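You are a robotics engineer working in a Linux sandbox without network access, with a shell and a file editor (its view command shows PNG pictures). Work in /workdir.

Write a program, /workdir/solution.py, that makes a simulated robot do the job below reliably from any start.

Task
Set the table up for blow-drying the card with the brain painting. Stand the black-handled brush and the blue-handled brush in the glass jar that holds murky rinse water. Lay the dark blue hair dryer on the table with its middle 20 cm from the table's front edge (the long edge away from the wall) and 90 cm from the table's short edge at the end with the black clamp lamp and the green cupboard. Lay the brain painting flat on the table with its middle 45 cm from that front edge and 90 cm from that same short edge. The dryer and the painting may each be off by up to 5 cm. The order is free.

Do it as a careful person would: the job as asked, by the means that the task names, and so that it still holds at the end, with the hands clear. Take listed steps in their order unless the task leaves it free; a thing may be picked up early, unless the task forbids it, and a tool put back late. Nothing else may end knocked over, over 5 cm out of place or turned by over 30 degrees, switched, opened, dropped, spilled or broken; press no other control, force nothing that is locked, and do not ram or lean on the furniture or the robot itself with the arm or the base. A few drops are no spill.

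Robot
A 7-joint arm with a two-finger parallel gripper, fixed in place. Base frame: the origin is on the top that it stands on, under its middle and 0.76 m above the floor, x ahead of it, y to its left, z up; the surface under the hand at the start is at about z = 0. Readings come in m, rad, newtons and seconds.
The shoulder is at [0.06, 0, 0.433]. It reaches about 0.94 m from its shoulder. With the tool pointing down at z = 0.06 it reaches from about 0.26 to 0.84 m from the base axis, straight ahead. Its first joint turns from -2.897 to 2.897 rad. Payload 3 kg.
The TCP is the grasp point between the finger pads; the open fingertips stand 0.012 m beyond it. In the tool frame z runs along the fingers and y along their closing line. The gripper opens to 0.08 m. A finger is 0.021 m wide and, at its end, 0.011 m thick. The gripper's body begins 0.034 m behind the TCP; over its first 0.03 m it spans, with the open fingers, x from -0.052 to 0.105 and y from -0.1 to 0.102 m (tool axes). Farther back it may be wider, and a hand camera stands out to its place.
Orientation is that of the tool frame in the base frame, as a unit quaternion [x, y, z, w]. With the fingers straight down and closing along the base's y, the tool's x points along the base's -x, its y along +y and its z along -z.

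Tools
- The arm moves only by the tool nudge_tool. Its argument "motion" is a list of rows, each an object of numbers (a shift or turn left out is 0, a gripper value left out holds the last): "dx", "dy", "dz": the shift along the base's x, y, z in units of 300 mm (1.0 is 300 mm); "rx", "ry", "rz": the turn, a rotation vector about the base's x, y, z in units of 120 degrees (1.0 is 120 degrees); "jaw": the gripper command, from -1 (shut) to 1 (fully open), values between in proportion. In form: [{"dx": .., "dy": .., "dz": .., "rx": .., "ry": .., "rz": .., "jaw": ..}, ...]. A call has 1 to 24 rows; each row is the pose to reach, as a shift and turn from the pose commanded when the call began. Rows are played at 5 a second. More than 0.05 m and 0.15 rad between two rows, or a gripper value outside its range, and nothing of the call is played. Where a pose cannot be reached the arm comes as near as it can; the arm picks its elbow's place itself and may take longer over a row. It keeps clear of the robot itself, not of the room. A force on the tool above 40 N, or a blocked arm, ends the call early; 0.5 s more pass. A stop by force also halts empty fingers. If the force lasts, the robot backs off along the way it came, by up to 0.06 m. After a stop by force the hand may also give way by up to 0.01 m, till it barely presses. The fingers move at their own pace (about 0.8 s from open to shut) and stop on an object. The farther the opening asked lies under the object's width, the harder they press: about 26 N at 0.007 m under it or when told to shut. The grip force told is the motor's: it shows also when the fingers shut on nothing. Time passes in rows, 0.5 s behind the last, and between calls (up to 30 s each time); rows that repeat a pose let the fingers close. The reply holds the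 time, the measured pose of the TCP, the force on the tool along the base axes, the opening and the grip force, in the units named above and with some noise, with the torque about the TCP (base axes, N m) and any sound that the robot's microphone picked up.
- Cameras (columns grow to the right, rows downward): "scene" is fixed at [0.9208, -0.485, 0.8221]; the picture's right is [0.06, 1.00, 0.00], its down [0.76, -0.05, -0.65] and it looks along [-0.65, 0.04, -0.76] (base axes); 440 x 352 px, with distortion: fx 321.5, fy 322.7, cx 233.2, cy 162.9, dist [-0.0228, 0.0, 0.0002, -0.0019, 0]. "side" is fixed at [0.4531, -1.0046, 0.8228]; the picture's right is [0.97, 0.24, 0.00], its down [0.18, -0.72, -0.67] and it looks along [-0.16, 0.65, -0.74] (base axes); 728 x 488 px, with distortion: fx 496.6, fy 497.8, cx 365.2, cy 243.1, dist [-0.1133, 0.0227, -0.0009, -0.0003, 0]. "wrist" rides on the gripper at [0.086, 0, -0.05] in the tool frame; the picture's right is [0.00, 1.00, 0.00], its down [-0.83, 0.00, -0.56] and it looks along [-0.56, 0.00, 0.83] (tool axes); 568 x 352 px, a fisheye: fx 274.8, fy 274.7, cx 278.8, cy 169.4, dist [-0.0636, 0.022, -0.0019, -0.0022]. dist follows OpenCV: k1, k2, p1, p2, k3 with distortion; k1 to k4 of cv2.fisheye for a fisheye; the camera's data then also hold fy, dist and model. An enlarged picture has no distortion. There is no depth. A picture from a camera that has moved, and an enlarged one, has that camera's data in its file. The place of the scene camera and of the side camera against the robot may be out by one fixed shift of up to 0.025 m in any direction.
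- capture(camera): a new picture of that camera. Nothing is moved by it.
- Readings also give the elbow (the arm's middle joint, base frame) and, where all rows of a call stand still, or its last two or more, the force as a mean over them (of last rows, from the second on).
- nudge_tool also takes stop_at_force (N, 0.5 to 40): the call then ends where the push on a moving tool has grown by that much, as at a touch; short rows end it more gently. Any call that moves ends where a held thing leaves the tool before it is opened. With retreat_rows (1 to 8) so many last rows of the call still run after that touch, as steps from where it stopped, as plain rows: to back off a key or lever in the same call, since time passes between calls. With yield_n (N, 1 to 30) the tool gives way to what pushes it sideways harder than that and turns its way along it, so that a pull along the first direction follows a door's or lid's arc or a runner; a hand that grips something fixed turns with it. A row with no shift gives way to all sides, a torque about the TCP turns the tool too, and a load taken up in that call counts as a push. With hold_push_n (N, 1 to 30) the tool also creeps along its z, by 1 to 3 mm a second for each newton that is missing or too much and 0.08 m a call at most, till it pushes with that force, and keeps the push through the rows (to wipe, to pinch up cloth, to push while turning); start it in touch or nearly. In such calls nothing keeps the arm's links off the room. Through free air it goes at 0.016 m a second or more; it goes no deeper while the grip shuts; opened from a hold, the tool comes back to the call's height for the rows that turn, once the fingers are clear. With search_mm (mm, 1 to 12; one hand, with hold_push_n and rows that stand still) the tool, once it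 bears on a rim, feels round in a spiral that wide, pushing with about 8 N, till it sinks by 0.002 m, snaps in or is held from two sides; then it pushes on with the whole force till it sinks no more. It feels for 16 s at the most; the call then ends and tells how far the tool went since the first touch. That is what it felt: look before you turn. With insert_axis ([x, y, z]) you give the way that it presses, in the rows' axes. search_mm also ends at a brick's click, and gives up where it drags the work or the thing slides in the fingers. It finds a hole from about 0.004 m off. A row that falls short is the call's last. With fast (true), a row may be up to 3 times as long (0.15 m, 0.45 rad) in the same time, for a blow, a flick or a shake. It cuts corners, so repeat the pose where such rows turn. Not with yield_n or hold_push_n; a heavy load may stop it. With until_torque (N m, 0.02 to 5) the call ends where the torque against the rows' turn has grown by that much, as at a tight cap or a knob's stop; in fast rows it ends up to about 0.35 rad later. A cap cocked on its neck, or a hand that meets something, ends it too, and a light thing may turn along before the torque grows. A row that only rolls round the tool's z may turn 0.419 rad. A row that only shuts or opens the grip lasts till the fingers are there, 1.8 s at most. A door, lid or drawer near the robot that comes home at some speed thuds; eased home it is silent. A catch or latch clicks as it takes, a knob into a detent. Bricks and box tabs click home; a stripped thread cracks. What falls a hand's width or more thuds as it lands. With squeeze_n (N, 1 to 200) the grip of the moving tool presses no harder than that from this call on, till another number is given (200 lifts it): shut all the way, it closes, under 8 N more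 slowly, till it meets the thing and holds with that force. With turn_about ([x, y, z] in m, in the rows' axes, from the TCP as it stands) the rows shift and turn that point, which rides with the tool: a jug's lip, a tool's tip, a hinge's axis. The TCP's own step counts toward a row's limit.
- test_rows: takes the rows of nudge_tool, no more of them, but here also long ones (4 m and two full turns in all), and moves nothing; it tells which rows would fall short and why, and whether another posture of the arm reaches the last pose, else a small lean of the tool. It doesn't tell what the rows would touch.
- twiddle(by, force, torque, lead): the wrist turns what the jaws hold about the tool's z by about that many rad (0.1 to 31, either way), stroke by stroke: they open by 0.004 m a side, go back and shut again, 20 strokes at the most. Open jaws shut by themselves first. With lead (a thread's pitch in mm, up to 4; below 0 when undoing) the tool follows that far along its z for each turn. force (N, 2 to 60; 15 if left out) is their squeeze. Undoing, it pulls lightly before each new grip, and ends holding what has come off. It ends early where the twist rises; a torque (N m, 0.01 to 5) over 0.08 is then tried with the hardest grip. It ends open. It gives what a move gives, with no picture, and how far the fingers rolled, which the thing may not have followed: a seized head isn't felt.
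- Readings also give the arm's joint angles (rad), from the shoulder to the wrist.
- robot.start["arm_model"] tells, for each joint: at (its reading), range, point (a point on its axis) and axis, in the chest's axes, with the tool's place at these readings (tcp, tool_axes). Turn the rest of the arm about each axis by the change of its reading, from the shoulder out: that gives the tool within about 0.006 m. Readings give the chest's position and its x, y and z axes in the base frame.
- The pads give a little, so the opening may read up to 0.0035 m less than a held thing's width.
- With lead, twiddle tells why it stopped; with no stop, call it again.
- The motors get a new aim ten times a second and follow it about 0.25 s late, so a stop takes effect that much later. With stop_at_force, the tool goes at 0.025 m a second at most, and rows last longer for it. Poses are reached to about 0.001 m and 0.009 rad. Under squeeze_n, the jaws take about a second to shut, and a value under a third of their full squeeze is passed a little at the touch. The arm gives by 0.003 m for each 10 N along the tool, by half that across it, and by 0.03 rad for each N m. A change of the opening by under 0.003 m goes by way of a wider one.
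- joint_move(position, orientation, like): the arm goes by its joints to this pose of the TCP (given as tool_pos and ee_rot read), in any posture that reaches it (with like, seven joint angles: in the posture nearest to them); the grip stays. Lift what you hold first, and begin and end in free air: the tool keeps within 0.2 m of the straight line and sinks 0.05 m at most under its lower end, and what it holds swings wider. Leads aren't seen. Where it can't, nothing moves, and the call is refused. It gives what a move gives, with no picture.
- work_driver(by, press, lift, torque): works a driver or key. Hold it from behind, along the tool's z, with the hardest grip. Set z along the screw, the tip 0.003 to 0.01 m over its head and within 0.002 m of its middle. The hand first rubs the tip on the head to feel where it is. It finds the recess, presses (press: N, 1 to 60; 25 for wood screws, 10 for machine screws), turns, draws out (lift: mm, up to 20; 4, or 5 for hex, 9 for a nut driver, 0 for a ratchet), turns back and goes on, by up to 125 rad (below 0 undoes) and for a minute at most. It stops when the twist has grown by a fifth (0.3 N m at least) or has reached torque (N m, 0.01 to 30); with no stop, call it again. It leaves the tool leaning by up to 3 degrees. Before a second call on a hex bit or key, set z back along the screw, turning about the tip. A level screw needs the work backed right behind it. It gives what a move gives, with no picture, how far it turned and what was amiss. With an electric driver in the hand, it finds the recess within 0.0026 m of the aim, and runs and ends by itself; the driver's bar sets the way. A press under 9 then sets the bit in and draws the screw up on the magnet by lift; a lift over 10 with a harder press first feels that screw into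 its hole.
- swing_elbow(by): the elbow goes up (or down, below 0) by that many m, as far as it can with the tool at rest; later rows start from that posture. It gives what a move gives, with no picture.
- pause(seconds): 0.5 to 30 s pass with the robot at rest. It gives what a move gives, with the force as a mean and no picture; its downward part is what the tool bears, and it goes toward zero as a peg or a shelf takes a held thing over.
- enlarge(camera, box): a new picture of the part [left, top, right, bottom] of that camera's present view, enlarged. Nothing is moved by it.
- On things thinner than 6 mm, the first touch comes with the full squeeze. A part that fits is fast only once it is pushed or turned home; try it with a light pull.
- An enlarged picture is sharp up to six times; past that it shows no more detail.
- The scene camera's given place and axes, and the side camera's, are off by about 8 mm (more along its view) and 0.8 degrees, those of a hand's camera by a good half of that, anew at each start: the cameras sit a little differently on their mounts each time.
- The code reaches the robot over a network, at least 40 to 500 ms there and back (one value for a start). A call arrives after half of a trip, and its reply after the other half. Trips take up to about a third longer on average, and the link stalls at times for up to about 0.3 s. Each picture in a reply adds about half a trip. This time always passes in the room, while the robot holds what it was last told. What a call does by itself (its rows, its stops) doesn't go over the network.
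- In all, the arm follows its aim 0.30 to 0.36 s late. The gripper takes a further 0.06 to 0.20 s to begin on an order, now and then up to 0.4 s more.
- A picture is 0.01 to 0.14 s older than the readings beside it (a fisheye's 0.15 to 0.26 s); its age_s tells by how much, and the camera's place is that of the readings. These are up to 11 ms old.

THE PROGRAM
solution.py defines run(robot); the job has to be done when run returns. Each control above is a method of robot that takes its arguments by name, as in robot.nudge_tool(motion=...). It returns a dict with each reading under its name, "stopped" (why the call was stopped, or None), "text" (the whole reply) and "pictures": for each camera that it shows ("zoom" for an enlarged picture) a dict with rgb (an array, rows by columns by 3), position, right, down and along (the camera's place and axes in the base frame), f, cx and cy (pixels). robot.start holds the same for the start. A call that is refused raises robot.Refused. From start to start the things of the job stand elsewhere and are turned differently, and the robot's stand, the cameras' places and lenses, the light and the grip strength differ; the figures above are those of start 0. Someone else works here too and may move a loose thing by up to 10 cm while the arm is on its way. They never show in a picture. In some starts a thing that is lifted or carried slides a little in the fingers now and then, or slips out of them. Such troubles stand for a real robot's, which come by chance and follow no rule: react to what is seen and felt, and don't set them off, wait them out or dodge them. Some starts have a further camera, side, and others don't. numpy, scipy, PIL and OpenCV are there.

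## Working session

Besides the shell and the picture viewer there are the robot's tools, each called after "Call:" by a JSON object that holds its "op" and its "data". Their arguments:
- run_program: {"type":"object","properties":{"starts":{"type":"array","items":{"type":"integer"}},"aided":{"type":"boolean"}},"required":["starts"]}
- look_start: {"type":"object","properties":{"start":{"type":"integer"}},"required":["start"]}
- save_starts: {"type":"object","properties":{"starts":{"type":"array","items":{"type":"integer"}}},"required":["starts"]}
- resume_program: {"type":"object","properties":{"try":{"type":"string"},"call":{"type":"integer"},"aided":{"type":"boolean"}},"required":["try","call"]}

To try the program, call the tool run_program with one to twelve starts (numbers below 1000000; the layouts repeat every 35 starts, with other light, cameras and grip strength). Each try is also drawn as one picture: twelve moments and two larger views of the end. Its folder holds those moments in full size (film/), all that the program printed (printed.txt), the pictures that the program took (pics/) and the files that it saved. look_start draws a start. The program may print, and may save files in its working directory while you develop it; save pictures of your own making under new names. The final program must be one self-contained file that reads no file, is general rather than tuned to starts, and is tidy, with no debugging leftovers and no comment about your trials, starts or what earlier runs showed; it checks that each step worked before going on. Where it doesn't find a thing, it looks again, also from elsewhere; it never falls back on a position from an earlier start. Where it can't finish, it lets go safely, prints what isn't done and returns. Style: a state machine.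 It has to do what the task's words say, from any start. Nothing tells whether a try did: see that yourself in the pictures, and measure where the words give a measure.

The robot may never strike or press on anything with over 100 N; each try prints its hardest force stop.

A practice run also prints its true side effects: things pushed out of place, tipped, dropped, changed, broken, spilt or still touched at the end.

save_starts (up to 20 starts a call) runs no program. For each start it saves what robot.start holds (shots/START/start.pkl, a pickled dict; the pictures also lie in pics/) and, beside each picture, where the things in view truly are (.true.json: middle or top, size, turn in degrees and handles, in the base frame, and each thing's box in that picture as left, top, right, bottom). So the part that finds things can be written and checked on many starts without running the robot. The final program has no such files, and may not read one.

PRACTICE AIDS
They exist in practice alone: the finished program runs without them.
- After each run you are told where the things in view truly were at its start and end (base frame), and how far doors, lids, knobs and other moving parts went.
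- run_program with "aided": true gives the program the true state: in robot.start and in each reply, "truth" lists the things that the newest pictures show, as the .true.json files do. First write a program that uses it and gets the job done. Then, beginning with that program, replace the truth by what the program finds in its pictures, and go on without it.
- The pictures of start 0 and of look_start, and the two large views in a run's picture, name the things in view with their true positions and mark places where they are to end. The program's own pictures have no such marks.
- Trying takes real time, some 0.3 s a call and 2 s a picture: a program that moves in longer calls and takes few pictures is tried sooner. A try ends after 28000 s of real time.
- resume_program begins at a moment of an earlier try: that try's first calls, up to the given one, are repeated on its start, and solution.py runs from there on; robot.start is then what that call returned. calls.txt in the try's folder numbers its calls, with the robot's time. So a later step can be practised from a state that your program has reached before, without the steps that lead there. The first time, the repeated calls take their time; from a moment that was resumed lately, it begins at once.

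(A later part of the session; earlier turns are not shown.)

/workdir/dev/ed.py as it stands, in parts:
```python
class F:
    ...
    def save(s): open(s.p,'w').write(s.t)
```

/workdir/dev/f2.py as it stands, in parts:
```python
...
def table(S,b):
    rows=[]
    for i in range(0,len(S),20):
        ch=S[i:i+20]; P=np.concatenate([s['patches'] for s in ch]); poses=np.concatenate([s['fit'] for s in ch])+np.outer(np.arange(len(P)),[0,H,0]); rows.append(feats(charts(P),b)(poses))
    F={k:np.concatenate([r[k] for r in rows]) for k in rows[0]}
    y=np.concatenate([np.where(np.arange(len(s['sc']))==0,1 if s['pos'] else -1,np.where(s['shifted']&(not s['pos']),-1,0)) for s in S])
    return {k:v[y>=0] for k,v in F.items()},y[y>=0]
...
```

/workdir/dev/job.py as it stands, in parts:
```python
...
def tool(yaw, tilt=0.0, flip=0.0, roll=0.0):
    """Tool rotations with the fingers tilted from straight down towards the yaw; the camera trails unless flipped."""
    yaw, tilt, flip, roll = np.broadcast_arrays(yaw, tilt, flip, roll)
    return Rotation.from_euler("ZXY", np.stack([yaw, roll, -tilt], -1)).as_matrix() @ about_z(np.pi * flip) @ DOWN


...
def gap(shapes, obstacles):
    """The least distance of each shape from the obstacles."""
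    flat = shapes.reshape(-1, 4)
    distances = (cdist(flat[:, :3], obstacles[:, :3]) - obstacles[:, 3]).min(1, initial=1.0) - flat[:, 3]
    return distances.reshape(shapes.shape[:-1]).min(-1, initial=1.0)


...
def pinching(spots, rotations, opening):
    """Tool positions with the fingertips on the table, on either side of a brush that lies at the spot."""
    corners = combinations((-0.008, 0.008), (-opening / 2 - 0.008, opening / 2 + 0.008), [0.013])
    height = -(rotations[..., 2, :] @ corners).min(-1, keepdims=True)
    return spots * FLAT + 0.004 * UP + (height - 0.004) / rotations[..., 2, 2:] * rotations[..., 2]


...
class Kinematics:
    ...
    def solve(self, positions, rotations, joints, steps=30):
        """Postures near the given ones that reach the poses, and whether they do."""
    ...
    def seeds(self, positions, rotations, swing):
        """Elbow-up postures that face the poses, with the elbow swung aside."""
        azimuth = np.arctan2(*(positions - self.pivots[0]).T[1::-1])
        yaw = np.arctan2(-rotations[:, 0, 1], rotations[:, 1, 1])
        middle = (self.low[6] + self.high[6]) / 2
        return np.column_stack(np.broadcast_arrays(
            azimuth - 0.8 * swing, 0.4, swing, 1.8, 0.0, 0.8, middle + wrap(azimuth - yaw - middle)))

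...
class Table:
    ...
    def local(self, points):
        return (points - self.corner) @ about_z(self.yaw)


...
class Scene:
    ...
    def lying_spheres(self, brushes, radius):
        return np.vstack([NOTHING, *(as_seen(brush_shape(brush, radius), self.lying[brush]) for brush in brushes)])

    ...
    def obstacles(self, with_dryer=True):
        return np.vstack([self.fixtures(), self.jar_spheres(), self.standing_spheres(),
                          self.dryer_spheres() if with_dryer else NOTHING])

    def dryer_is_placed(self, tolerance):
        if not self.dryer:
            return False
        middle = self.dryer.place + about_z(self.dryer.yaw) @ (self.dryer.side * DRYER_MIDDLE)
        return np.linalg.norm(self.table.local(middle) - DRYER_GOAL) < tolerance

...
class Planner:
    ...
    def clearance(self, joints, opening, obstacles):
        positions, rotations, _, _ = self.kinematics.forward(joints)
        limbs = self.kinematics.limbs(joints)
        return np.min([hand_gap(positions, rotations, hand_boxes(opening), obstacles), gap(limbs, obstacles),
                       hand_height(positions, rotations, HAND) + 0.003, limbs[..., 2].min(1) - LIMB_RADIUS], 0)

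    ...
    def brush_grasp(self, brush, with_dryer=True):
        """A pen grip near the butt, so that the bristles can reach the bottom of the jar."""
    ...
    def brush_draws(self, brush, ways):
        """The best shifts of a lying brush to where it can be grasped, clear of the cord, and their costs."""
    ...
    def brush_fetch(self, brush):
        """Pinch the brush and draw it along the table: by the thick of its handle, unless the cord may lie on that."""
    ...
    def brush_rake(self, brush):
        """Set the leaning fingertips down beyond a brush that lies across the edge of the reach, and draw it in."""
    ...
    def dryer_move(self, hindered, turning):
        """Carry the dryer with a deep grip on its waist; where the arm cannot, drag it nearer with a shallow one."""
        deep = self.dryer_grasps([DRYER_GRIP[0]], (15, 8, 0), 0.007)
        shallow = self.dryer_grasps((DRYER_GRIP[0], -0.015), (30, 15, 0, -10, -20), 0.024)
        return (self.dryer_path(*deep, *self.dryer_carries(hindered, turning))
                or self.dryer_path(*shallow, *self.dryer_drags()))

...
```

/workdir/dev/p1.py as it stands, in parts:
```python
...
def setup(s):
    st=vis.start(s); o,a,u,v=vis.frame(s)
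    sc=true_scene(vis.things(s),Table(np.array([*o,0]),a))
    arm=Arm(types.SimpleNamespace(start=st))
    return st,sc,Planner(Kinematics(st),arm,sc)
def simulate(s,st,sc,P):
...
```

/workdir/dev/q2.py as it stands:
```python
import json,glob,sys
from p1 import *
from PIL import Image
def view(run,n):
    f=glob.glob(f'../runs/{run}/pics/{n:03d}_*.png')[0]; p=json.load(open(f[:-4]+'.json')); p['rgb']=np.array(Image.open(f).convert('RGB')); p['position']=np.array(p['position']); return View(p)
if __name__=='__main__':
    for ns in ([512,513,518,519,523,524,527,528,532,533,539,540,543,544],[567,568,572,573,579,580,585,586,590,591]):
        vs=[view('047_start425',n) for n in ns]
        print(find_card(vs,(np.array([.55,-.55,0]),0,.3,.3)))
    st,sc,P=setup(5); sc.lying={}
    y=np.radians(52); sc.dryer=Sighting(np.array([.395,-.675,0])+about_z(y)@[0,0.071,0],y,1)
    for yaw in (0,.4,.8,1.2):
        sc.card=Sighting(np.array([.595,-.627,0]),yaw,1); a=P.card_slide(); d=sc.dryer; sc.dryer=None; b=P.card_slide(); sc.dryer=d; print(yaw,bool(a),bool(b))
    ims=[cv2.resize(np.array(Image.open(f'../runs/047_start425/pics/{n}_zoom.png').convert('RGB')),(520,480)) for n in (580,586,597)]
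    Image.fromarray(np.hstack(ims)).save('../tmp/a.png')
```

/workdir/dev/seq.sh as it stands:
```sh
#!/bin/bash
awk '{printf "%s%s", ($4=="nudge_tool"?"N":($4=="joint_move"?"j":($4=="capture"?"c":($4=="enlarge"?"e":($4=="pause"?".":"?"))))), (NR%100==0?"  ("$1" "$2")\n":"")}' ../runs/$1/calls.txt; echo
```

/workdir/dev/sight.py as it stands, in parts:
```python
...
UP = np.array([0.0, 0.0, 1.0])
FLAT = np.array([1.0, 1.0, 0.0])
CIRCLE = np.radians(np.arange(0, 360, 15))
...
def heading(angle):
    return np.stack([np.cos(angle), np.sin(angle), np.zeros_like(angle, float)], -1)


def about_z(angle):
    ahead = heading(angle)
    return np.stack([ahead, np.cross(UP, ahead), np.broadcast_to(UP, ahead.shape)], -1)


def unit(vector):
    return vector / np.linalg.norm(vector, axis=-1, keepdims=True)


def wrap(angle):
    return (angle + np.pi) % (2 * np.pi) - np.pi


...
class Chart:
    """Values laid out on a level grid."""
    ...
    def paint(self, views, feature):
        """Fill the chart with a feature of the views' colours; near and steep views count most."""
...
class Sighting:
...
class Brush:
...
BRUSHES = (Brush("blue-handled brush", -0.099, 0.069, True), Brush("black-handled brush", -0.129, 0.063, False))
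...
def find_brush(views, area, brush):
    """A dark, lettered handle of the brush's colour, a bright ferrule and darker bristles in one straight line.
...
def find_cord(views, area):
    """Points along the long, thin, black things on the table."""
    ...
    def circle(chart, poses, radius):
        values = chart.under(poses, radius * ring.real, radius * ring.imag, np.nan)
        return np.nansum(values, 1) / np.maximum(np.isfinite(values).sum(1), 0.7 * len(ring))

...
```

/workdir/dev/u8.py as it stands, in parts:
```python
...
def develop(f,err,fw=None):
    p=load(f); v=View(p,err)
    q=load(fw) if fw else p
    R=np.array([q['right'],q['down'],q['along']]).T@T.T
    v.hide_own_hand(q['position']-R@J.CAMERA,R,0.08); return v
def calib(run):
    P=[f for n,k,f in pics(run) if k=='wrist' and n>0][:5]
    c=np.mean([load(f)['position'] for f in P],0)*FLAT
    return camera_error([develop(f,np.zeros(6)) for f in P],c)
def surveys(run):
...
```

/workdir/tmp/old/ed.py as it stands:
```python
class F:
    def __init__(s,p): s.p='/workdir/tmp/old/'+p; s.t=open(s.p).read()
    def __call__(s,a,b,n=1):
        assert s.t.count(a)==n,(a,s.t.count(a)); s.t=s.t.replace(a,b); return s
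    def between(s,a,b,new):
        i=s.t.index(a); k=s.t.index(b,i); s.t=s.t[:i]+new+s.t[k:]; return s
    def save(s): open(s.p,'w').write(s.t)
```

View /workdir/runs/082_start10975/film.png

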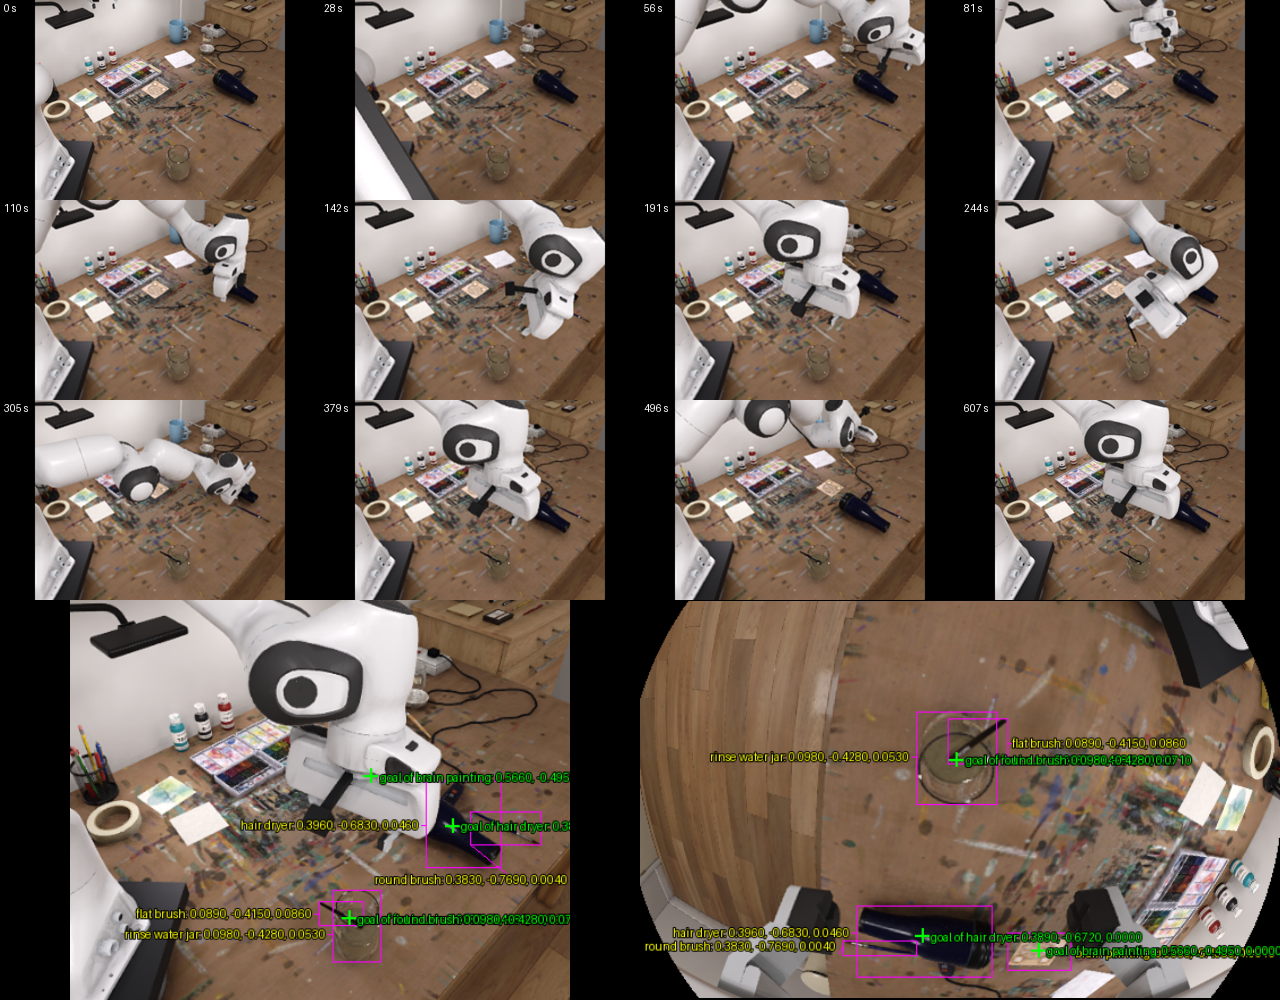

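```bash
cd /workdir/dev; ./seq.sh 082_start10975; cat u8.py; cat p1.py; cat u15.py | head -50; cat u10.py
```

```text
NNj.cjj.cjj.cj.cj.cjj.cjj.cjj.cej.cejjjjjj.cejj.cejjj.cejj.cejj.ejj.ejj.ejj.cNNNNNNNNNjj.cejj.cejjjj  (100 155.8)
jj.cejj.cejjjj.cejjj.cejj.ejjj.ejjjj.ej.cNNNNNNjjjjN.eN.eNNNNjj.ejj.ejj.ejj.cjj.cejjNNNNNNNNNNjj.cej  (200 327.8)
.cejjjjjjjj.cejj.cejjjj.cejj.cej.ejj.ejjj.ej.cNNNNNNNN.cjj.cejj.cejj.cejj.cejjj.cejj.cejj.ejj.ejjj.e  (300 473.5)
jj.cej.cejj.cejj.cej.cejjjjjj.cej.cejj.cej.ejj.ejj.ej.cej.cejjjjjj.cejj.cejjjj.cejj.cej.ejj.ejj.e
from q2 import *
import job as J, re, os
def pics(run):
    fs=sorted(glob.glob(f'../runs/{run}/pics/*.json'),key=lambda f:(int(os.path.basename(f).split('_')[0]),f))
    out=[]
    for f in fs:
        n,k=os.path.basename(f)[:-5].split('_'); out.append((int(n),k,f))
    return out
def load(f,err=np.zeros(6)):
    p=json.load(open(f)); p['rgb']=np.array(Image.open(f[:-5]+'.png').convert('RGB')); p['position']=np.array(p['position']); return p
T=np.array([[0,1,0],[-.829,0,-.559],[-.559,0,.829]]).T
def develop(f,err,fw=None):
    p=load(f); v=View(p,err)
    q=load(fw) if fw else p
    R=np.array([q['right'],q['down'],q['along']]).T@T.T
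    v.hide_own_hand(q['position']-R@J.CAMERA,R,0.08); return v
def calib(run):
    P=[f for n,k,f in pics(run) if k=='wrist' and n>0][:5]
    c=np.mean([load(f)['position'] for f in P],0)*FLAT
    return camera_error([develop(f,np.zeros(6)) for f in P],c)
def surveys(run):
    P=pics(run); groups=[]; cur=[]
    i=0
    while i<len(P)-1:
        if P[i][1]=='wrist' and P[i+1][1]=='zoom' and P[i+1][0]==P[i][0]+1 and P[i][0]>0:
            cur.append((P[i],P[i+1])); i+=2
        else:
            if len(cur)>=5: groups.append(cur)
            cur=[]; i+=1
    return groups
if __name__=='__main__':
    tiles=[]
    for run,ks in (('067_start458',(2,3,4,6,8,10)),('068_start493',(0,3,4,5))):
        err=calib(run); print(run,err,len(surveys(run)))
        for k in ks:
            g=surveys(run)[k][:5]
            close=[develop(z[2],err,w[2]) for w,z in g]
            area=(np.array([0.24,-0.64,0]),-np.pi/4,0.2,0.2)
            cord=find_cord(close,area); b=find_brush(close,area,BRUSHES[0])
            if not b: print('none'); continue
            c=b.place+0.004*UP
            ch=[Chart((c,0.,0.12,0.12),0.004,0.001).paint(close,lambda col,i=i:col[...,i]).map for i in range(3)]
            im=np.nan_to_num(np.stack(ch,-1)).clip(0,255).astype('u1').copy()
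            d=J.gap(np.pad(cord,((0,0),(0,1)))[:,None],J.as_seen(J.brush_shape(BRUSHES[0],0.0),b))
            for p,e in zip(cord,d):
                x,y=(((p-c)[:2]+0.12)/0.001).round().astype(int)
                cv2.circle(im,(int(x),int(y)),1,(0,255,0) if e>0.012 else (255,255,0) if e>0.006 else (255,0,0),-1)
            im=im[::-1].copy(); cv2.putText(im,f'{run[-3:]} {g[0][0][0]}',(3,14),0,.5,(255,255,255)); tiles.append(im)
    while len(tiles)%5: tiles.append(tiles[0]*0)
    Image.fromarray(np.vstack([np.hstack(tiles[i:i+5]) for i in range(0,len(tiles),5)])).save('../tmp/a.png')
# planner on true layouts
import sys; sys.path.insert(0,'/workdir/dev')
from job import *
import vis,time,types
np.set_printoptions(precision=2,suppress=True,linewidth=200)
NAMES={'round brush':BRUSHES[0],'flat brush':BRUSHES[1]}
def true_scene(T,table):
    sc=Scene(); sc.table=table
    c=lambda n:np.array(T[n]['centre'])*FLAT
    sc.jar=Sighting(c('rinse water jar'),0,1)
    y=np.radians(T['hair dryer']['yaw']); sc.dryer=Sighting(c('hair dryer')+about_z(y)@[0,0.071,0],y,1)
    k=np.array(T['brain painting']['corners']); sc.card=Sighting(c('brain painting'),np.arctan2(*(k[1]-k[0])[1::-1]),1)
    for n,b in NAMES.items():
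        y=np.radians(T[n]['yaw']); sc.lying[b]=Sighting(c(n)-(b.tip+b.butt)/2*heading(y),y,1)
    return sc
def setup(s):
    st=vis.start(s); o,a,u,v=vis.frame(s)
    sc=true_scene(vis.things(s),Table(np.array([*o,0]),a))
    arm=Arm(types.SimpleNamespace(start=st))
    return st,sc,Planner(Kinematics(st),arm,sc)
def simulate(s,st,sc,P):
    out=[]; t=time.time(); cam=np.array(st['pictures']['scene']['position'])
    for it in range(8):
        for b in list(sc.lying):
            p=P.brush_grasp(b)
            if p: break
        else: p=None
        if p:
            seen=sc.lying.pop(b); _,_,skew,reach=p.choice; d=heading(seen.yaw+skew)
            h=Hold(b,b.length-reach,d@p.rotations[-1])
            K=P.kinematics; at=p.positions[1].copy(); P.arm.opening=0.005
            if gap(placed(h.sweep(),at,p.rotations[1]),sc.jar_spheres())<0.02: at[2]=JAR_HEIGHT+h.ahead+0.06; out.append('RISE')
            j,ok=K.solve(at[None],p.rotations[1:2],p.joints[None]); P.arm.joints=j[0]
            if not ok[0] or P.clearance(j,0.005,sc.obstacles())[0]<0.01: out.append('BADRISE')
            q=P.insertion(h,sc.jar.place,cam)
            out.append('%s f%d t%d s%d e%d'%(b.name[:4],p.choice[0],round(np.degrees(p.choice[1])),round(np.degrees(skew)),reach*1000))
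            if q is None: out.append('NOINS'); continue
            try: r=len(P.route(q.joints,h))
            except Failure: r='NOROUTE'
            out.append('b%d l%d d%d r%s;'%(np.degrees(abs(wrap(q.choice[0]-np.arctan2(*(cam-sc.jar.place)[1::-1])))),round(np.degrees(q.choice[1])),q.choice[3]*1000,r))
            e=-heading(q.choice[0]); f=sc.jar.place-0.031*e+0.008*UP
            sc.standing[b]=(f,f+b.length*unit(0.062*e+0.097*UP)); P.arm.joints=q.joints
            continue
        for b in list(sc.lying):
            p=P.brush_fetch(b) or P.brush_rake(b)
            if p: break
        else: p=None
        if p:
            sh=p.positions[-2]-p.positions[2]; sc.lying[b].place=sc.lying[b].place+sh
            out.append('FETCH %s %s lean%d o%d;'%(b.name[:4],np.round((sh@about_z(sc.table.yaw))[:2]*100),np.degrees(np.arccos(min(1,-p.rotations[0][2,2]))),p.choice[0]*1000)); continue
        way=list(filter(None,(P.brush_grasp(b,False) for b in sc.lying)))
        if way or not sc.dryer_is_placed(0.02):
            p=P.dryer_move(way,True)
            if not p: out.append('NODRYER'); break
            R=p.rotations[-1]@p.rotations[0].T; turn=np.arctan2(R[1,0],R[0,0])
            sc.dryer=Sighting((p.positions[-2]-R@(p.positions[1]-sc.dryer.place))*FLAT,sc.dryer.yaw+turn,1)
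            out.append('%s h%d t%d lean%d up%d;'%('dry' if sc.dryer_is_placed(.01) else 'PARK' if p.positions[2,2]-p.positions[1,2]>0.01 else 'DRAG',round(np.degrees(wrap(sc.dryer.yaw-sc.table.yaw))-81),np.degrees(turn),np.degrees(np.arccos(min(1,-p.rotations[0][2,2]))),round(100*(p.positions[2,2]-p.positions[1,2]))))
            continue
        break
    if sc.lying: out.append('LEFT')
    p=P.card_slide(); out.append('card q3=%.1f'%p.joints[2] if p else 'NOCARD')
    return ' '.join(out)+' %.0fs'%(time.time()-t)
if __name__=='__main__':
    for s in map(int,sys.argv[1:]) if sys.argv[1:] else range(35):
        print(s,simulate(s,*setup(s)),flush=True)
from u8 import *
def hovers(run):
    tiles=[]; err=calib(run)
    L=[l.split() for l in open(f'../runs/{run}/calls.txt')]
    caps=[i for i,l in enumerate(L) if l[3]=='capture']
    W=[(n,f) for n,k,f in pics(run) if k=='wrist' and n>0]
    for i,(n,f) in zip(caps,W):
        if L[i+1][3]!='nudge_tool': continue
        j=i+1
        while L[j][3]=='nudge_tool': j+=1
        q=load(f); v=View(q,err)
        R=np.array([q['right'],q['down'],q['along']]).T@T.T; pos=q['position']-R@J.CAMERA
        if pos[2]>0.15 and abs(pos[2]-0.1435)>0.006: continue
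        g=pos-0.13*UP-0.05*R[:,0]*FLAT; c=g*FLAT+0.004*UP
        im=np.nan_to_num(v.colours(plane(c,0.,0.13,0.13,0.00104))).clip(0,255).astype('u1').copy()[:250,:250].copy()
        for s in (-1,1):
            pts=np.array([g+R@[x,s*y,0.012] for x,y in ((-.0105,.008),(.0105,.008),(.0105,.019),(-.0105,.019))])
            cv2.polylines(im,[(((pts-c)[:,:2]+0.13)/0.00104).astype(np.int32)],True,(255,255,0),1)
        im=im[::-1].copy(); cv2.putText(im,f'{run[-3:]} {n} N{j-i-1}',(3,14),0,.5,(255,255,255)); tiles.append(im)
        print(run,n,L[i][0],[round(float(L[k][1])-float(L[k-1][1]),1) for k in range(i+1,j)])
    return tiles
if __name__=='__main__':
    tiles=sum((hovers(r) for r in sys.argv[1:]),[])
    while len(tiles)%5: tiles.append(tiles[0]*0)
    Image.fromarray(np.vstack([np.hstack(tiles[i:i+5]) for i in range(0,len(tiles),5)])).save('../tmp/a.png')
from u8 import *
def im(run,n,size):
    f=glob.glob(f'../runs/{run}/pics/{n:03d}_*.png')[0]; a=cv2.resize(np.array(Image.open(f).convert('RGB')),size); cv2.putText(a,str(n),(3,14),0,.5,(255,255,0)); return a
if __name__=='__main__':
    a=np.hstack([im('068_start517',n,(426,264)) for n in (251,319,374)])
    b=np.hstack([im('068_start517',n,(426,264)) for n in (432,490)]+[im('068_start486',192,(426,264))])
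    print([ (n,k) for n,k,f in pics('068_start486') if 100<n<140])
    c=np.hstack([im('068_start486',n,(639,600)) for n in (109,113)])
    Image.fromarray(np.vstack([a,b,c])).save('../tmp/a.png')
```

```bash
cd /workdir/dev; ls; cat > v1.py <<'E'
from p1 import *
st,sc,P=setup(20)
b=BRUSHES[0]; y=np.radians(-128)
sc.lying[b]=Sighting(np.array([0.383,-0.769,0])-(b.tip+b.butt)/2*heading(y),y,1)
print(b, 'table local',sc.table.local(sc.lying[b].place), 'dryer',sc.table.local(sc.dryer.place))
def show(tag):
    t=time.time()
    print(tag,'grasp',bool(P.brush_grasp(b)),'fetch',bool(P.brush_fetch(b)),'rake',bool(P.brush_rake(b)),'draws',len(P.brush_draws(b,CIRCLE[::2])[0]),len(P.brush_draws(b,np.radians([70, 90, 110, -70, -90, -110]))[0]),'%.1f'%(time.time()-t))
show('start')
d=sc.dryer; sc.dryer=None; show('no dryer')
yy=np.radians(47); sc.dryer=Sighting(np.array([0.396,-0.683,0])+about_z(yy)@[0,0.071,0],yy,1); show('goal')
sc.dryer=d
print(simulate(20,st,sc,P))
E
python3 v1.py
```

```text
__pycache__
b1.py
b10.py
b11.py
b2.py
b9.py
base.py
build.py
c1.py
c2.py
c3.py
c4.py
c5.py
c6.py
c7.py
c9.py
calls.py
chk.py
collect.py
d9.py
ds.py
e1.py
e2.py
e3.py
ed.py
f1.py
f2.py
f3.py
f4.py
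g1.py
h1.py
h2.py
h3.py
h4.py
h5.py
h6.py
harness.py
j1.py
j2.py
job.py
k1.py
kin.py
l1.py
l2.py
l3.py
l4.py
lg.sh
m9.py
mont.py
o1.py
p1.py
p2.py
p3.py
plan.py
pt.py
q1.py
q10.py
q11.py
q12.py
q13.py
q14.py
q15.py
q16.py
q17.py
q18.py
q19.py
q2.py
q20.py
q21.py
q22.py
q3.py
q4.py
q5.py
q6.py
q7.py
q8.py
q9.py
r1.py
raketest.py
s1.py
s2.py
s3.py
s4.py
s5.py
s6.py
s7.py
s8.py
samples.py
seq.sh
sight.py
st.py
t1.py
t10.py
t2.py
t3.py
t4.py
t5.py
t6.py
t7.py
t8.py
t9.py
u1.py
u10.py
u11.py
u12.py
u13.py
u14.py
u15.py
u2.py
u3.py
u4.py
u5.py
u6.py
u7.py
u8.py
u9.py
v1.py
v2.py
v3.py
v4.py
v5.py
vis.py
w1.py
w2.py
w3.py
x_drag.py
x_grasp.py
Brush(name='blue-handled brush', butt=-0.099, tip=0.069, blue=True) table local [0.97 0.11 0.  ] dryer [1.02 0.26 0.  ]
start grasp False fetch False rake False draws 3 4 1.9
no dryer grasp False fetch False rake False draws 10 6 3.9
goal grasp False fetch False rake False draws 0 0 0.6
blac f0 t10 s0 e45 b118 l15 d18 r3; DRAG h7 t0 lean34 up0; dry h15 t8 lean14 up5; LEFT card q3=0.5 9s
```

```bash
cd /workdir/dev; cat > v2.py <<'E'
from u8 import *
run='082_start10975'
err=calib(run); S=surveys(run); print(err,len(S),[ (g[0][0][0],len(g)) for g in S])
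tiles=[]
for k in range(len(S)):
    g=S[k][:7 if len(S[k])>7 else 5]
    close=[develop(z[2],err,w[2]) for w,z in g]
    area=(np.array([0.42,-0.72,0]),-np.pi/4,0.25,0.25)
    cord=find_cord(close,area); b=find_brush(close,area,BRUSHES[0])
    print(k,b, len(cord))
    c=np.array([0.42,-0.72,0.004])
    ch=[Chart((c,0.,0.25,0.25),0.004,0.0012).paint(close,lambda col,i=i:col[...,i]).map for i in range(3)]
    im=np.nan_to_num(np.stack(ch,-1)).clip(0,255).astype('u1').copy()
    for p in cord:
        x,y=(((p-c)[:2]+0.25)/0.0012).round().astype(int)
        cv2.circle(im,(int(x),int(y)),1,(0,255,0),-1)
    im=im[::-1].copy(); cv2.putText(im,f'{g[0][0][0]}',(3,14),0,.5,(255,255,255)); tiles.append(im)
tiles=tiles[:3]
Image.fromarray(np.hstack(tiles)).save('../tmp/a.png')
E
python3 v2.py
```

```text
[ 0.   -0.    0.01  0.    0.    0.  ] 6 [(38, 6), (110, 6), (214, 7), (300, 6), (346, 8), (399, 6)]
0 Sighting(place=array([ 0.32, -0.72,  0.  ]), yaw=np.float64(-2.1429951023931952), score=np.float32(0.8400745), side=1) 30
1 Sighting(place=array([ 0.37, -0.78,  0.  ]), yaw=np.float64(-2.243834612632514), score=np.float32(0.74545443), side=1) 18
2 Sighting(place=array([ 0.37, -0.78,  0.  ]), yaw=np.float64(-2.2415214425527417), score=np.float32(0.72649026), side=1) 29
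3 Sighting(place=array([ 0.37, -0.78,  0.  ]), yaw=np.float64(-2.243834612632514), score=np.float32(0.73134667), side=1) 84
4 Sighting(place=array([ 0.37, -0.78,  0.  ]), yaw=np.float64(-2.2415214425527408), score=np.float32(0.7668464), side=1) 81
5 Sighting(place=array([ 0.37, -0.78,  0.  ]), yaw=np.float64(-2.2451214425527404), score=np.float32(0.73897403), side=1) 113
```

View /workdir/tmp/a.png

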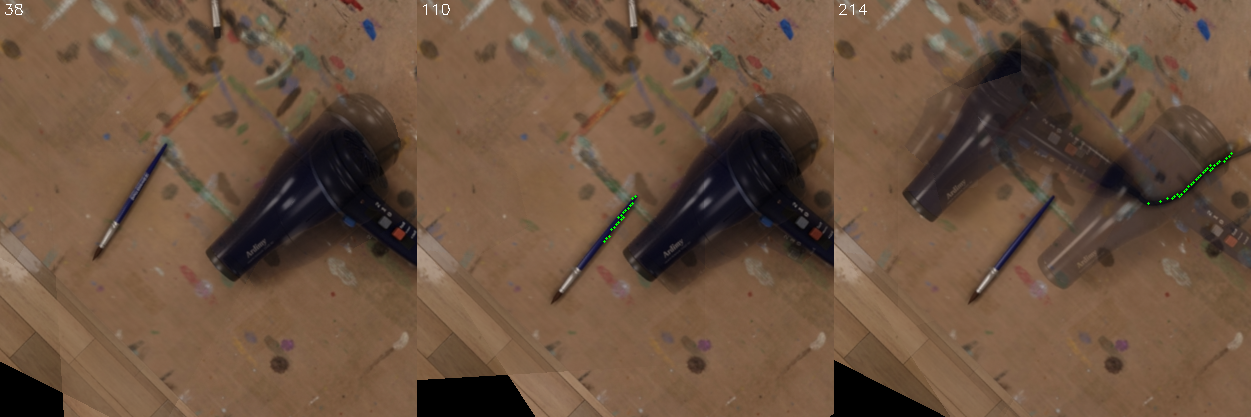

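```bash
cd /workdir/dev; cat > z1.py <<'E'
from p1 import *
st,sc,P=setup(20)
K=P.kinematics
b=BRUSHES[0]; y=np.radians(-128)
seen=sc.lying[b]=Sighting(np.array([0.383,-0.769,0])-(b.tip+b.butt)/2*heading(y),y,1)
sc.dryer=None
print('pivot',K.pivots[0])
# how far from the shoulder the fingertips reach on the table, by tilt (radial)
for tilt in (0,10,20,25,30,35,40,45,50,55):
  out=[]
  for flip in (0,1):
    r=np.arange(0.7,1.0,0.005); az=np.radians(-68)
    rot=tool(np.full(len(r),az),np.radians(tilt),flip)
    pos=pinching(K.pivots[0]*FLAT+r[:,None]*heading(az),rot,0.04)
    for dz in (0,0.13,0.18):
        j,ok=K.solve(pos+dz*UP,rot,K.seeds(pos,rot,0.0))
        c=P.clearance(j,0.04,sc.obstacles())
        g=ok&(c>0.008)
        out.append('%.3f'%r[g].max() if g.any() else ' --- ')
  print(tilt,out)
for a in (b.butt,b.butt+.03,(b.tip+b.butt)/2,b.tip): print(a,np.linalg.norm((seen.place+a*heading(y)-K.pivots[0])[:2]))
bp=P.best_path
def spy(choices,costs,positions,rotations,opening,obstacles,margin=0.008):
    for k,(p,r) in enumerate(zip(positions,rotations)):
        j,ok=K.solve(p,r,K.seeds(p,r,0.0)); c=P.clearance(j,opening,obstacles)
        print('  wp',k,len(ok),ok.sum(),(ok&(c>margin)).sum())
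    return bp(choices,costs,positions,rotations,opening,obstacles,margin)
P.best_path=spy
print('fetch',P.brush_fetch(b)); print('rake',P.brush_rake(b))
E
python3 z1.py
```

```text
pivot [0.06 0.   0.43]
0 ['0.770', '0.800', '0.805', '0.770', '0.800', '0.805']
10 ['0.800', '0.835', '0.840', '0.800', '0.835', '0.840']
20 ['0.825', '0.860', '0.870', '0.825', '0.865', '0.870']
25 ['0.835', '0.875', '0.885', '0.835', '0.875', '0.885']
30 [' --- ', '0.885', '0.895', '0.845', '0.885', '0.895']
35 [' --- ', '0.895', '0.905', '0.850', '0.895', '0.905']
40 [' --- ', '0.900', '0.910', '0.850', '0.900', '0.910']
45 [' --- ', '0.905', '0.920', '0.850', '0.905', '0.920']
50 [' --- ', '0.910', '0.920', ' --- ', '0.910', '0.920']
55 [' --- ', '0.910', '0.925', ' --- ', '0.910', '0.925']
-0.099 0.7964136085629918
-0.069 0.8090523015558273
-0.015 0.8340416116717438
0.069 0.8781162702601937
  wp 0 1120 280 280
  wp 1 1120 240 240
  wp 2 1120 0 0
  wp 3 1120 230 182
  wp 4 1120 522 448
  wp 5 1120 744 651
  wp 6 1120 926 926
fetch None
  wp 0 72 60 60
  wp 1 72 48 48
  wp 2 72 0 0
  wp 3 72 42 30
  wp 4 72 64 52
  wp 5 72 70 57
  wp 6 72 72 72
rake None
```

```bash
cd /workdir/dev; cat raketest.py | head -40; cat p2.py | head -40; cat p3.py | head -40
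```

```text
import pickle
def run(robot):
    np.set_printoptions(precision=3,suppress=True,linewidth=200)
    d=pickle.load(open('/workdir/runs/062_start485/rec.pkl','rb'))
    import types
    robot.start=dict(d['start'],**robot.pause(seconds=0.5)); robot.start['pictures']=d['start']['pictures']
    job=Job(robot); arm=job.arm; sc=job.scene; P=job.planner; b=BRUSHES[0]
    sc.table=Table(np.array([0.265,-0.654,0])-about_z(np.radians(-45.))@[0.8,0.125,0],np.radians(-45.))
    sc.jar=Sighting(np.array([0.154,-0.592,0]),0,1); sc.standing={BRUSHES[1]:np.array([[0.14,-0.57,0.01],[0.18,-0.64,0.17]])}
    def truth():
        t={x['name']:x for x in robot.capture(camera='scene')['truth']}['round brush']; return np.array(t['centre']),np.radians(t['yaw'])
    def rake(tilt,dist,off=0.018,way=0,sign=1,opening=0.04,flips=(0,1)):
        c,y=truth(); n=heading(y+np.pi/2); n=n*np.sign(n@(c-P.kinematics.pivots[0]))*sign; yaw=np.arctan2(n[1],n[0])
        flip,=ch=combinations(flips); R=tool(yaw,np.radians(tilt),flip); w=-heading(yaw+np.radians(way))
        s=pinching(c*FLAT+off*n,R,opening); e=s+dist*w
        p=P.best_path(ch,0*flip,[s+0.13*UP,s,e,e+0.13*UP],[R]*4,opening,sc.fixtures())
        if not p: print('no path',tilt); return
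        job.travel(p); arm.grip(opening); arm.touch_down(p.positions[1]); print('tilt',tilt,off,way,p.choice,'down',1000*(arm.position-p.positions[1]),'J4 %.2f'%arm.joints[3],1000*(truth()[0]-c),robot.pause(seconds=0.5)['force'])
        arm.move(arm.position+0.002*UP)
        for k in range(2):
            arm.move(arm.position+dist/2*w,step=0.008); c2,y2=truth()
            print('   moved along %.3f across %.3f turned %.0f z %.3f; tcp-brush %.4f height %.4f'%((c-c2)@n,(c2-c)@heading(y),np.degrees(wrap(y2-y)),c2[2],(arm.position-c2)@n,arm.position[2]-p.positions[1,2]),robot.pause(seconds=0.5)['force'])
        arm.move(arm.position+0.12*UP,step=0.015); c3,y3=truth(); print('   after',c3-c2,np.degrees(y3-y2))
    for a in ((35,0.03,0.015),(0,0.035,0.02,0,-1),(35,0.04,0.012,20),(0,0.045,0.02,0,-1),(30,0.04,0.015,-20),(0,0.045,0.02,0,-1),(25,0.08,0.018,20)):
        try: rake(*a)
        except Failure as e: print(a,e); arm.move(arm.position*FLAT+0.15*UP)
# planner for a brush that lies beside the jar
from p1 import *
from multiprocessing import Pool
def case(seed):
    rng=np.random.default_rng(seed); s=seed%35
    st,sc,P=setup(s); b,o=BRUSHES[::1 if rng.random()<.5 else -1]; del sc.lying[o]
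    e=heading(rng.uniform(0,7)); f=sc.jar.place-0.031*e+0.008*UP
    if rng.random()<.5: sc.standing[o]=np.array([f,f+o.length*unit(0.062*e+0.097*UP)])
    while True:
        y=rng.uniform(-np.pi,np.pi); c=sc.jar.place+rng.uniform(0.045,0.16)*heading(rng.uniform(0,7))
        sc.lying[b]=Sighting(c-(b.tip+b.butt)/2*heading(y),y,1); sp=sc.lying_spheres([b],0.004)
        if gap(sp,sc.obstacles())>0.002 and sc.table.local(sp[:,:3])[:,1].min()>0.01 and sp[:,1].max()<(-0.12 if sc.table.yaw<0 else 9): break
    if seed==4:
        b,o=BRUSHES[::-1]; y=0.017; sc.jar.place=np.array([.087,-.317,0]); sc.lying={b:Sighting(np.array([0.143,-0.373,0])-(b.tip+b.butt)/2*heading(y),y,1)}
        f=sc.jar.place+[-0.031,0,0.008]; sc.standing={o:np.array([f,f+o.length*unit(np.array([.062,0,.097]))])}
    t=time.time(); rel=(sc.jar.place-sc.lying[b].place)@about_z(sc.lying[b].yaw)
    r='grasp' if P.brush_grasp(b) else None
    if not r:
        p=P.brush_fetch(b); r='fetch' if p else ('NONE' if len(P.brush_draws(b)[1]) else 'NODRAW')
    return seed,r,b.name[:4],np.round(rel[:2]*1000),bool(sc.standing),np.round(sc.table.local(sc.jar.place)[:2],2),round(time.time()-t,1)
if __name__=='__main__':
    R=Pool(2).map(case,range(int(sys.argv[1])))
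    for r in R:
        if r[1][0]=='N': print(*r)
    import collections; print(collections.Counter(r[1] for r in R),max(r[-1] for r in R))
from p1 import *
from multiprocessing import Pool
def case(seed):
    rng=np.random.default_rng(seed); s=seed%35; st,sc,P=setup(s); sc.lying={}
    d=rng.uniform(0,float(sys.argv[2])); sc.dryer.place=sc.dryer.place+d*heading(rng.uniform(0,7)); sc.dryer.yaw+=rng.uniform(-.4,.4)
    w=sc.dryer.place+about_z(sc.dryer.yaw)@DRYER_GRIP; r=np.hypot(w[0]-0.06,w[1]); rel=np.degrees(wrap(sc.dryer.yaw-np.arctan2(w[1],w[0])))
    o=simulate(s,st,sc,P); return seed,'NO' if 'NODRYER' in o else 'DRAG' if 'DRAG' in o else 'ok',round(d,3),round(r,3),round(rel),o
if __name__=='__main__':
    R=Pool(2).map(case,range(int(sys.argv[1])))
    for r in R:
        if r[1]=='NO' or r[5].count('DRAG')>1 or (r[1]=='DRAG' and r[0]<70): print(*r)
    import collections; print(collections.Counter(r[1] for r in R))
```

```bash
cd /workdir/dev; cat > z2.py <<'E'
# displaced brushes: does the planner get them all?
import os; os.environ['OMP_NUM_THREADS']=os.environ['OPENBLAS_NUM_THREADS']='1'
from p1 import *
from multiprocessing import Pool
import pickle,collections
def make(seed):
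    rng=np.random.default_rng(seed); s=seed%35
    st,sc,P=setup(s); b,o=BRUSHES[::1 if rng.random()<.65 else -1]; s0=sc.lying[b]; mid=(b.tip+b.butt)/2
    c0=s0.place+mid*heading(s0.yaw)
    if seed<0: pass
    for _ in range(200):
        y=s0.yaw+rng.uniform(-.2,.2); c=c0+rng.uniform(0.04,0.10)*heading(rng.uniform(0,7))
        sc.lying[b]=Sighting(c-mid*heading(y),y,1); sp=sc.lying_spheres([b],0.004)
        flat=sc.obstacles().copy(); flat=flat[flat[:,2]<0.12]; flat[:,2]=0.004
        if gap(sp,flat)>0.002 and sc.table.local(sp[:,:3])[:,1].min()>0.01 and gap(sp,sc.lying_spheres([o],0.004))>0.004: break
    e=heading(rng.uniform(0,7)); f=sc.jar.place-0.031*e+0.008*UP; del sc.lying[o]
    sc.standing[o]=np.array([f,f+o.length*unit(0.062*e+0.097*UP)])
    return st,sc,P,b
def describe(sc,b):
    s=sc.lying[b]; r=lambda a:np.linalg.norm((s.place+a*heading(s.yaw))[:2]-[0.06,0])
    return '%s r %.3f %.3f %.3f rel %d local %s'%(b.name[:4],r(b.butt),r((b.tip+b.butt)/2),r(b.tip),np.degrees(wrap(s.yaw-np.arctan2(s.place[1],s.place[0]-0.06))),np.round(sc.table.local(s.place)[:2],2))
def direct(seed):
    st,sc,P,b=make(seed); return seed,bool(P.brush_grasp(b))
def play(sc,P,b):
    out=[]
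    for it in range(6):
        if P.brush_grasp(b): return out+['grasp']
        p=P.brush_fetch(b) or P.brush_rake(b)
        if p:
            sc.lying[b].place=sc.lying[b].place+p.positions[-2]-p.positions[2]; out.append('fetch%d'%(p.choice[0]*1000)); continue
        way=list(filter(None,[P.brush_grasp(b,False)]))
        if way or not sc.dryer_is_placed(0.02):
            p=P.dryer_move(way,True)
            if not p: return out+['NODRYER','LEFT']
            R=p.rotations[-1]@p.rotations[0].T; turn=np.arctan2(R[1,0],R[0,0])
            sc.dryer=Sighting((p.positions[-2]-R@(p.positions[1]-sc.dryer.place))*FLAT,sc.dryer.yaw+turn,1)
            out.append('dry' if sc.dryer_is_placed(.01) else 'park'); continue
        break
    return out+['LEFT']
def case(seed):
    st,sc,P,b=make(seed); d=describe(sc,b); t=time.time()
    return seed,d,play(sc,P,b),round(time.time()-t)
if __name__=='__main__':
    t=time.time(); N=int(sys.argv[1])
    with Pool(2) as pool:
        D=pool.map(direct,range(N)); hard=[s for s,ok in D if not ok]; print(N,'hard',len(hard),time.time()-t,flush=True)
        R=pool.map(case,hard,1)
    pickle.dump(R,open('../tmp/z2.pkl','wb'))
    for r in R:
        if 'LEFT' in r[2]: print(r[0],r[0]%35,*r[1:])
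    print(collections.Counter(' '.join(r[2]) for r in R),time.time()-t)
E
timeout 500 python3 z2.py 350
```

```text
350 hard 35 83.49294376373291
30 30 blue r 0.865 0.845 0.834 rel -99 local [0.97 0.12] ['dry', 'LEFT'] 3
75 5 blue r 0.965 0.891 0.818 rel 150 local [1.03 0.17] ['dry', 'LEFT'] 2
88 18 blue r 0.857 0.940 1.024 rel -6 local [1.09 0.1 ] ['dry', 'LEFT'] 3
162 22 blue r 0.884 0.840 0.802 rel -118 local [0.97 0.13] ['dry', 'LEFT'] 3
233 23 blue r 0.655 0.592 0.534 rel 135 local [0.68 0.13] ['dry', 'LEFT'] 11
265 20 blue r 0.813 0.848 0.891 rel -61 local [0.97 0.08] ['park', 'dry', 'LEFT'] 6
311 31 blue r 0.889 0.871 0.861 rel 98 local [1.   0.13] ['dry', 'LEFT'] 3
323 8 blue r 0.807 0.868 0.933 rel 40 local [1.02 0.14] ['dry', 'LEFT'] 3
Counter({'fetch16 grasp': 21, 'dry LEFT': 7, 'fetch40 grasp': 6, 'park dry LEFT': 1}) 135.10404086112976
```

```bash
cd /workdir/dev; cat ed.py; sed -n 1,40p sight.py; grep -n "FERRULE\|class Sighting" -A0 sight.py; grep -n "class Sighting" -A8 sight.py; grep -n "^BRUSHES" -A3 sight.py
```

```text
class F:
    def __init__(s,p): s.p='/workdir/dev/'+p; s.t=open(s.p).read()
    def __call__(s,a,b,n=1):
        assert s.t.count(a)==n,(a,s.t.count(a)); s.t=s.t.replace(a,b); return s
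    def between(s,a,b,new):
        i=s.t.index(a); k=s.t.index(b,i); s.t=s.t[:i]+new+s.t[k:]; return s
    def save(s): open(s.p,'w').write(s.t)
"""Sets the table up for blow-drying the brain painting.

A state machine finds the table's edges, surveys the table with the wrist camera, stands the two brushes in the jar,
lays the hair dryer at its place and slides the painting to its place. Each step is checked, and the job ends with a
survey that sees everything done.
"""
import itertools
from dataclasses import dataclass, replace
from enum import Enum, auto
from functools import partial

import cv2
import numpy as np
from scipy.optimize import least_squares
from scipy.spatial.distance import cdist
from scipy.spatial.transform import Rotation

UP = np.array([0.0, 0.0, 1.0])
FLAT = np.array([1.0, 1.0, 0.0])
CIRCLE = np.radians(np.arange(0, 360, 15))
WOOD = np.array([125.0, 95.0, 71.0])
UNSEEN = -1000.0


def heading(angle):
    return np.stack([np.cos(angle), np.sin(angle), np.zeros_like(angle, float)], -1)


def about_z(angle):
    ahead = heading(angle)
    return np.stack([ahead, np.cross(UP, ahead), np.broadcast_to(UP, ahead.shape)], -1)


def unit(vector):
    return vector / np.linalg.norm(vector, axis=-1, keepdims=True)


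def wrap(angle):
    return (angle + np.pi) % (2 * np.pi) - np.pi

209:class Sighting:
--
254:FERRULE = (0.015, 0.049)
--
303:    shaft = np.linspace(brush.butt + 0.008, FERRULE[0] - 0.003, 16)
--
305:    ferrule = np.linspace(FERRULE[0] + 0.002, FERRULE[1] - 0.002, 6)
306:    bristles = np.linspace(FERRULE[1] + 0.004, brush.tip - 0.006, 2)
--
311:                  for end, inward in zip(FERRULE, (1, -1))]
--
356:    handle, ferrule, bristles = (np.digitize(x, (brush.butt, *FERRULE)) == part for part in (1, 2, 3))
209:class Sighting:
210-    place: np.ndarray
211-    yaw: float
212-    score: float
213-    side: int = 1
214-
215-
216-def best_fit(score, trials, steps):
217-    """The best of the trials, refined on ever finer grids, and its score."""
253:BRUSHES = (Brush("blue-handled brush", -0.099, 0.069, True), Brush("black-handled brush", -0.129, 0.063, False))
254-FERRULE = (0.015, 0.049)
255-BARREL_X = np.array([-0.113, -0.08, -0.05, -0.03, -0.01, 0.01, 0.03, 0.08, 0.105, 0.12])
256-BARREL_RADIUS = np.array([0.019, 0.0225, 0.026, 0.03, 0.036, 0.0405, 0.043, 0.045, 0.043, 0.03])
```

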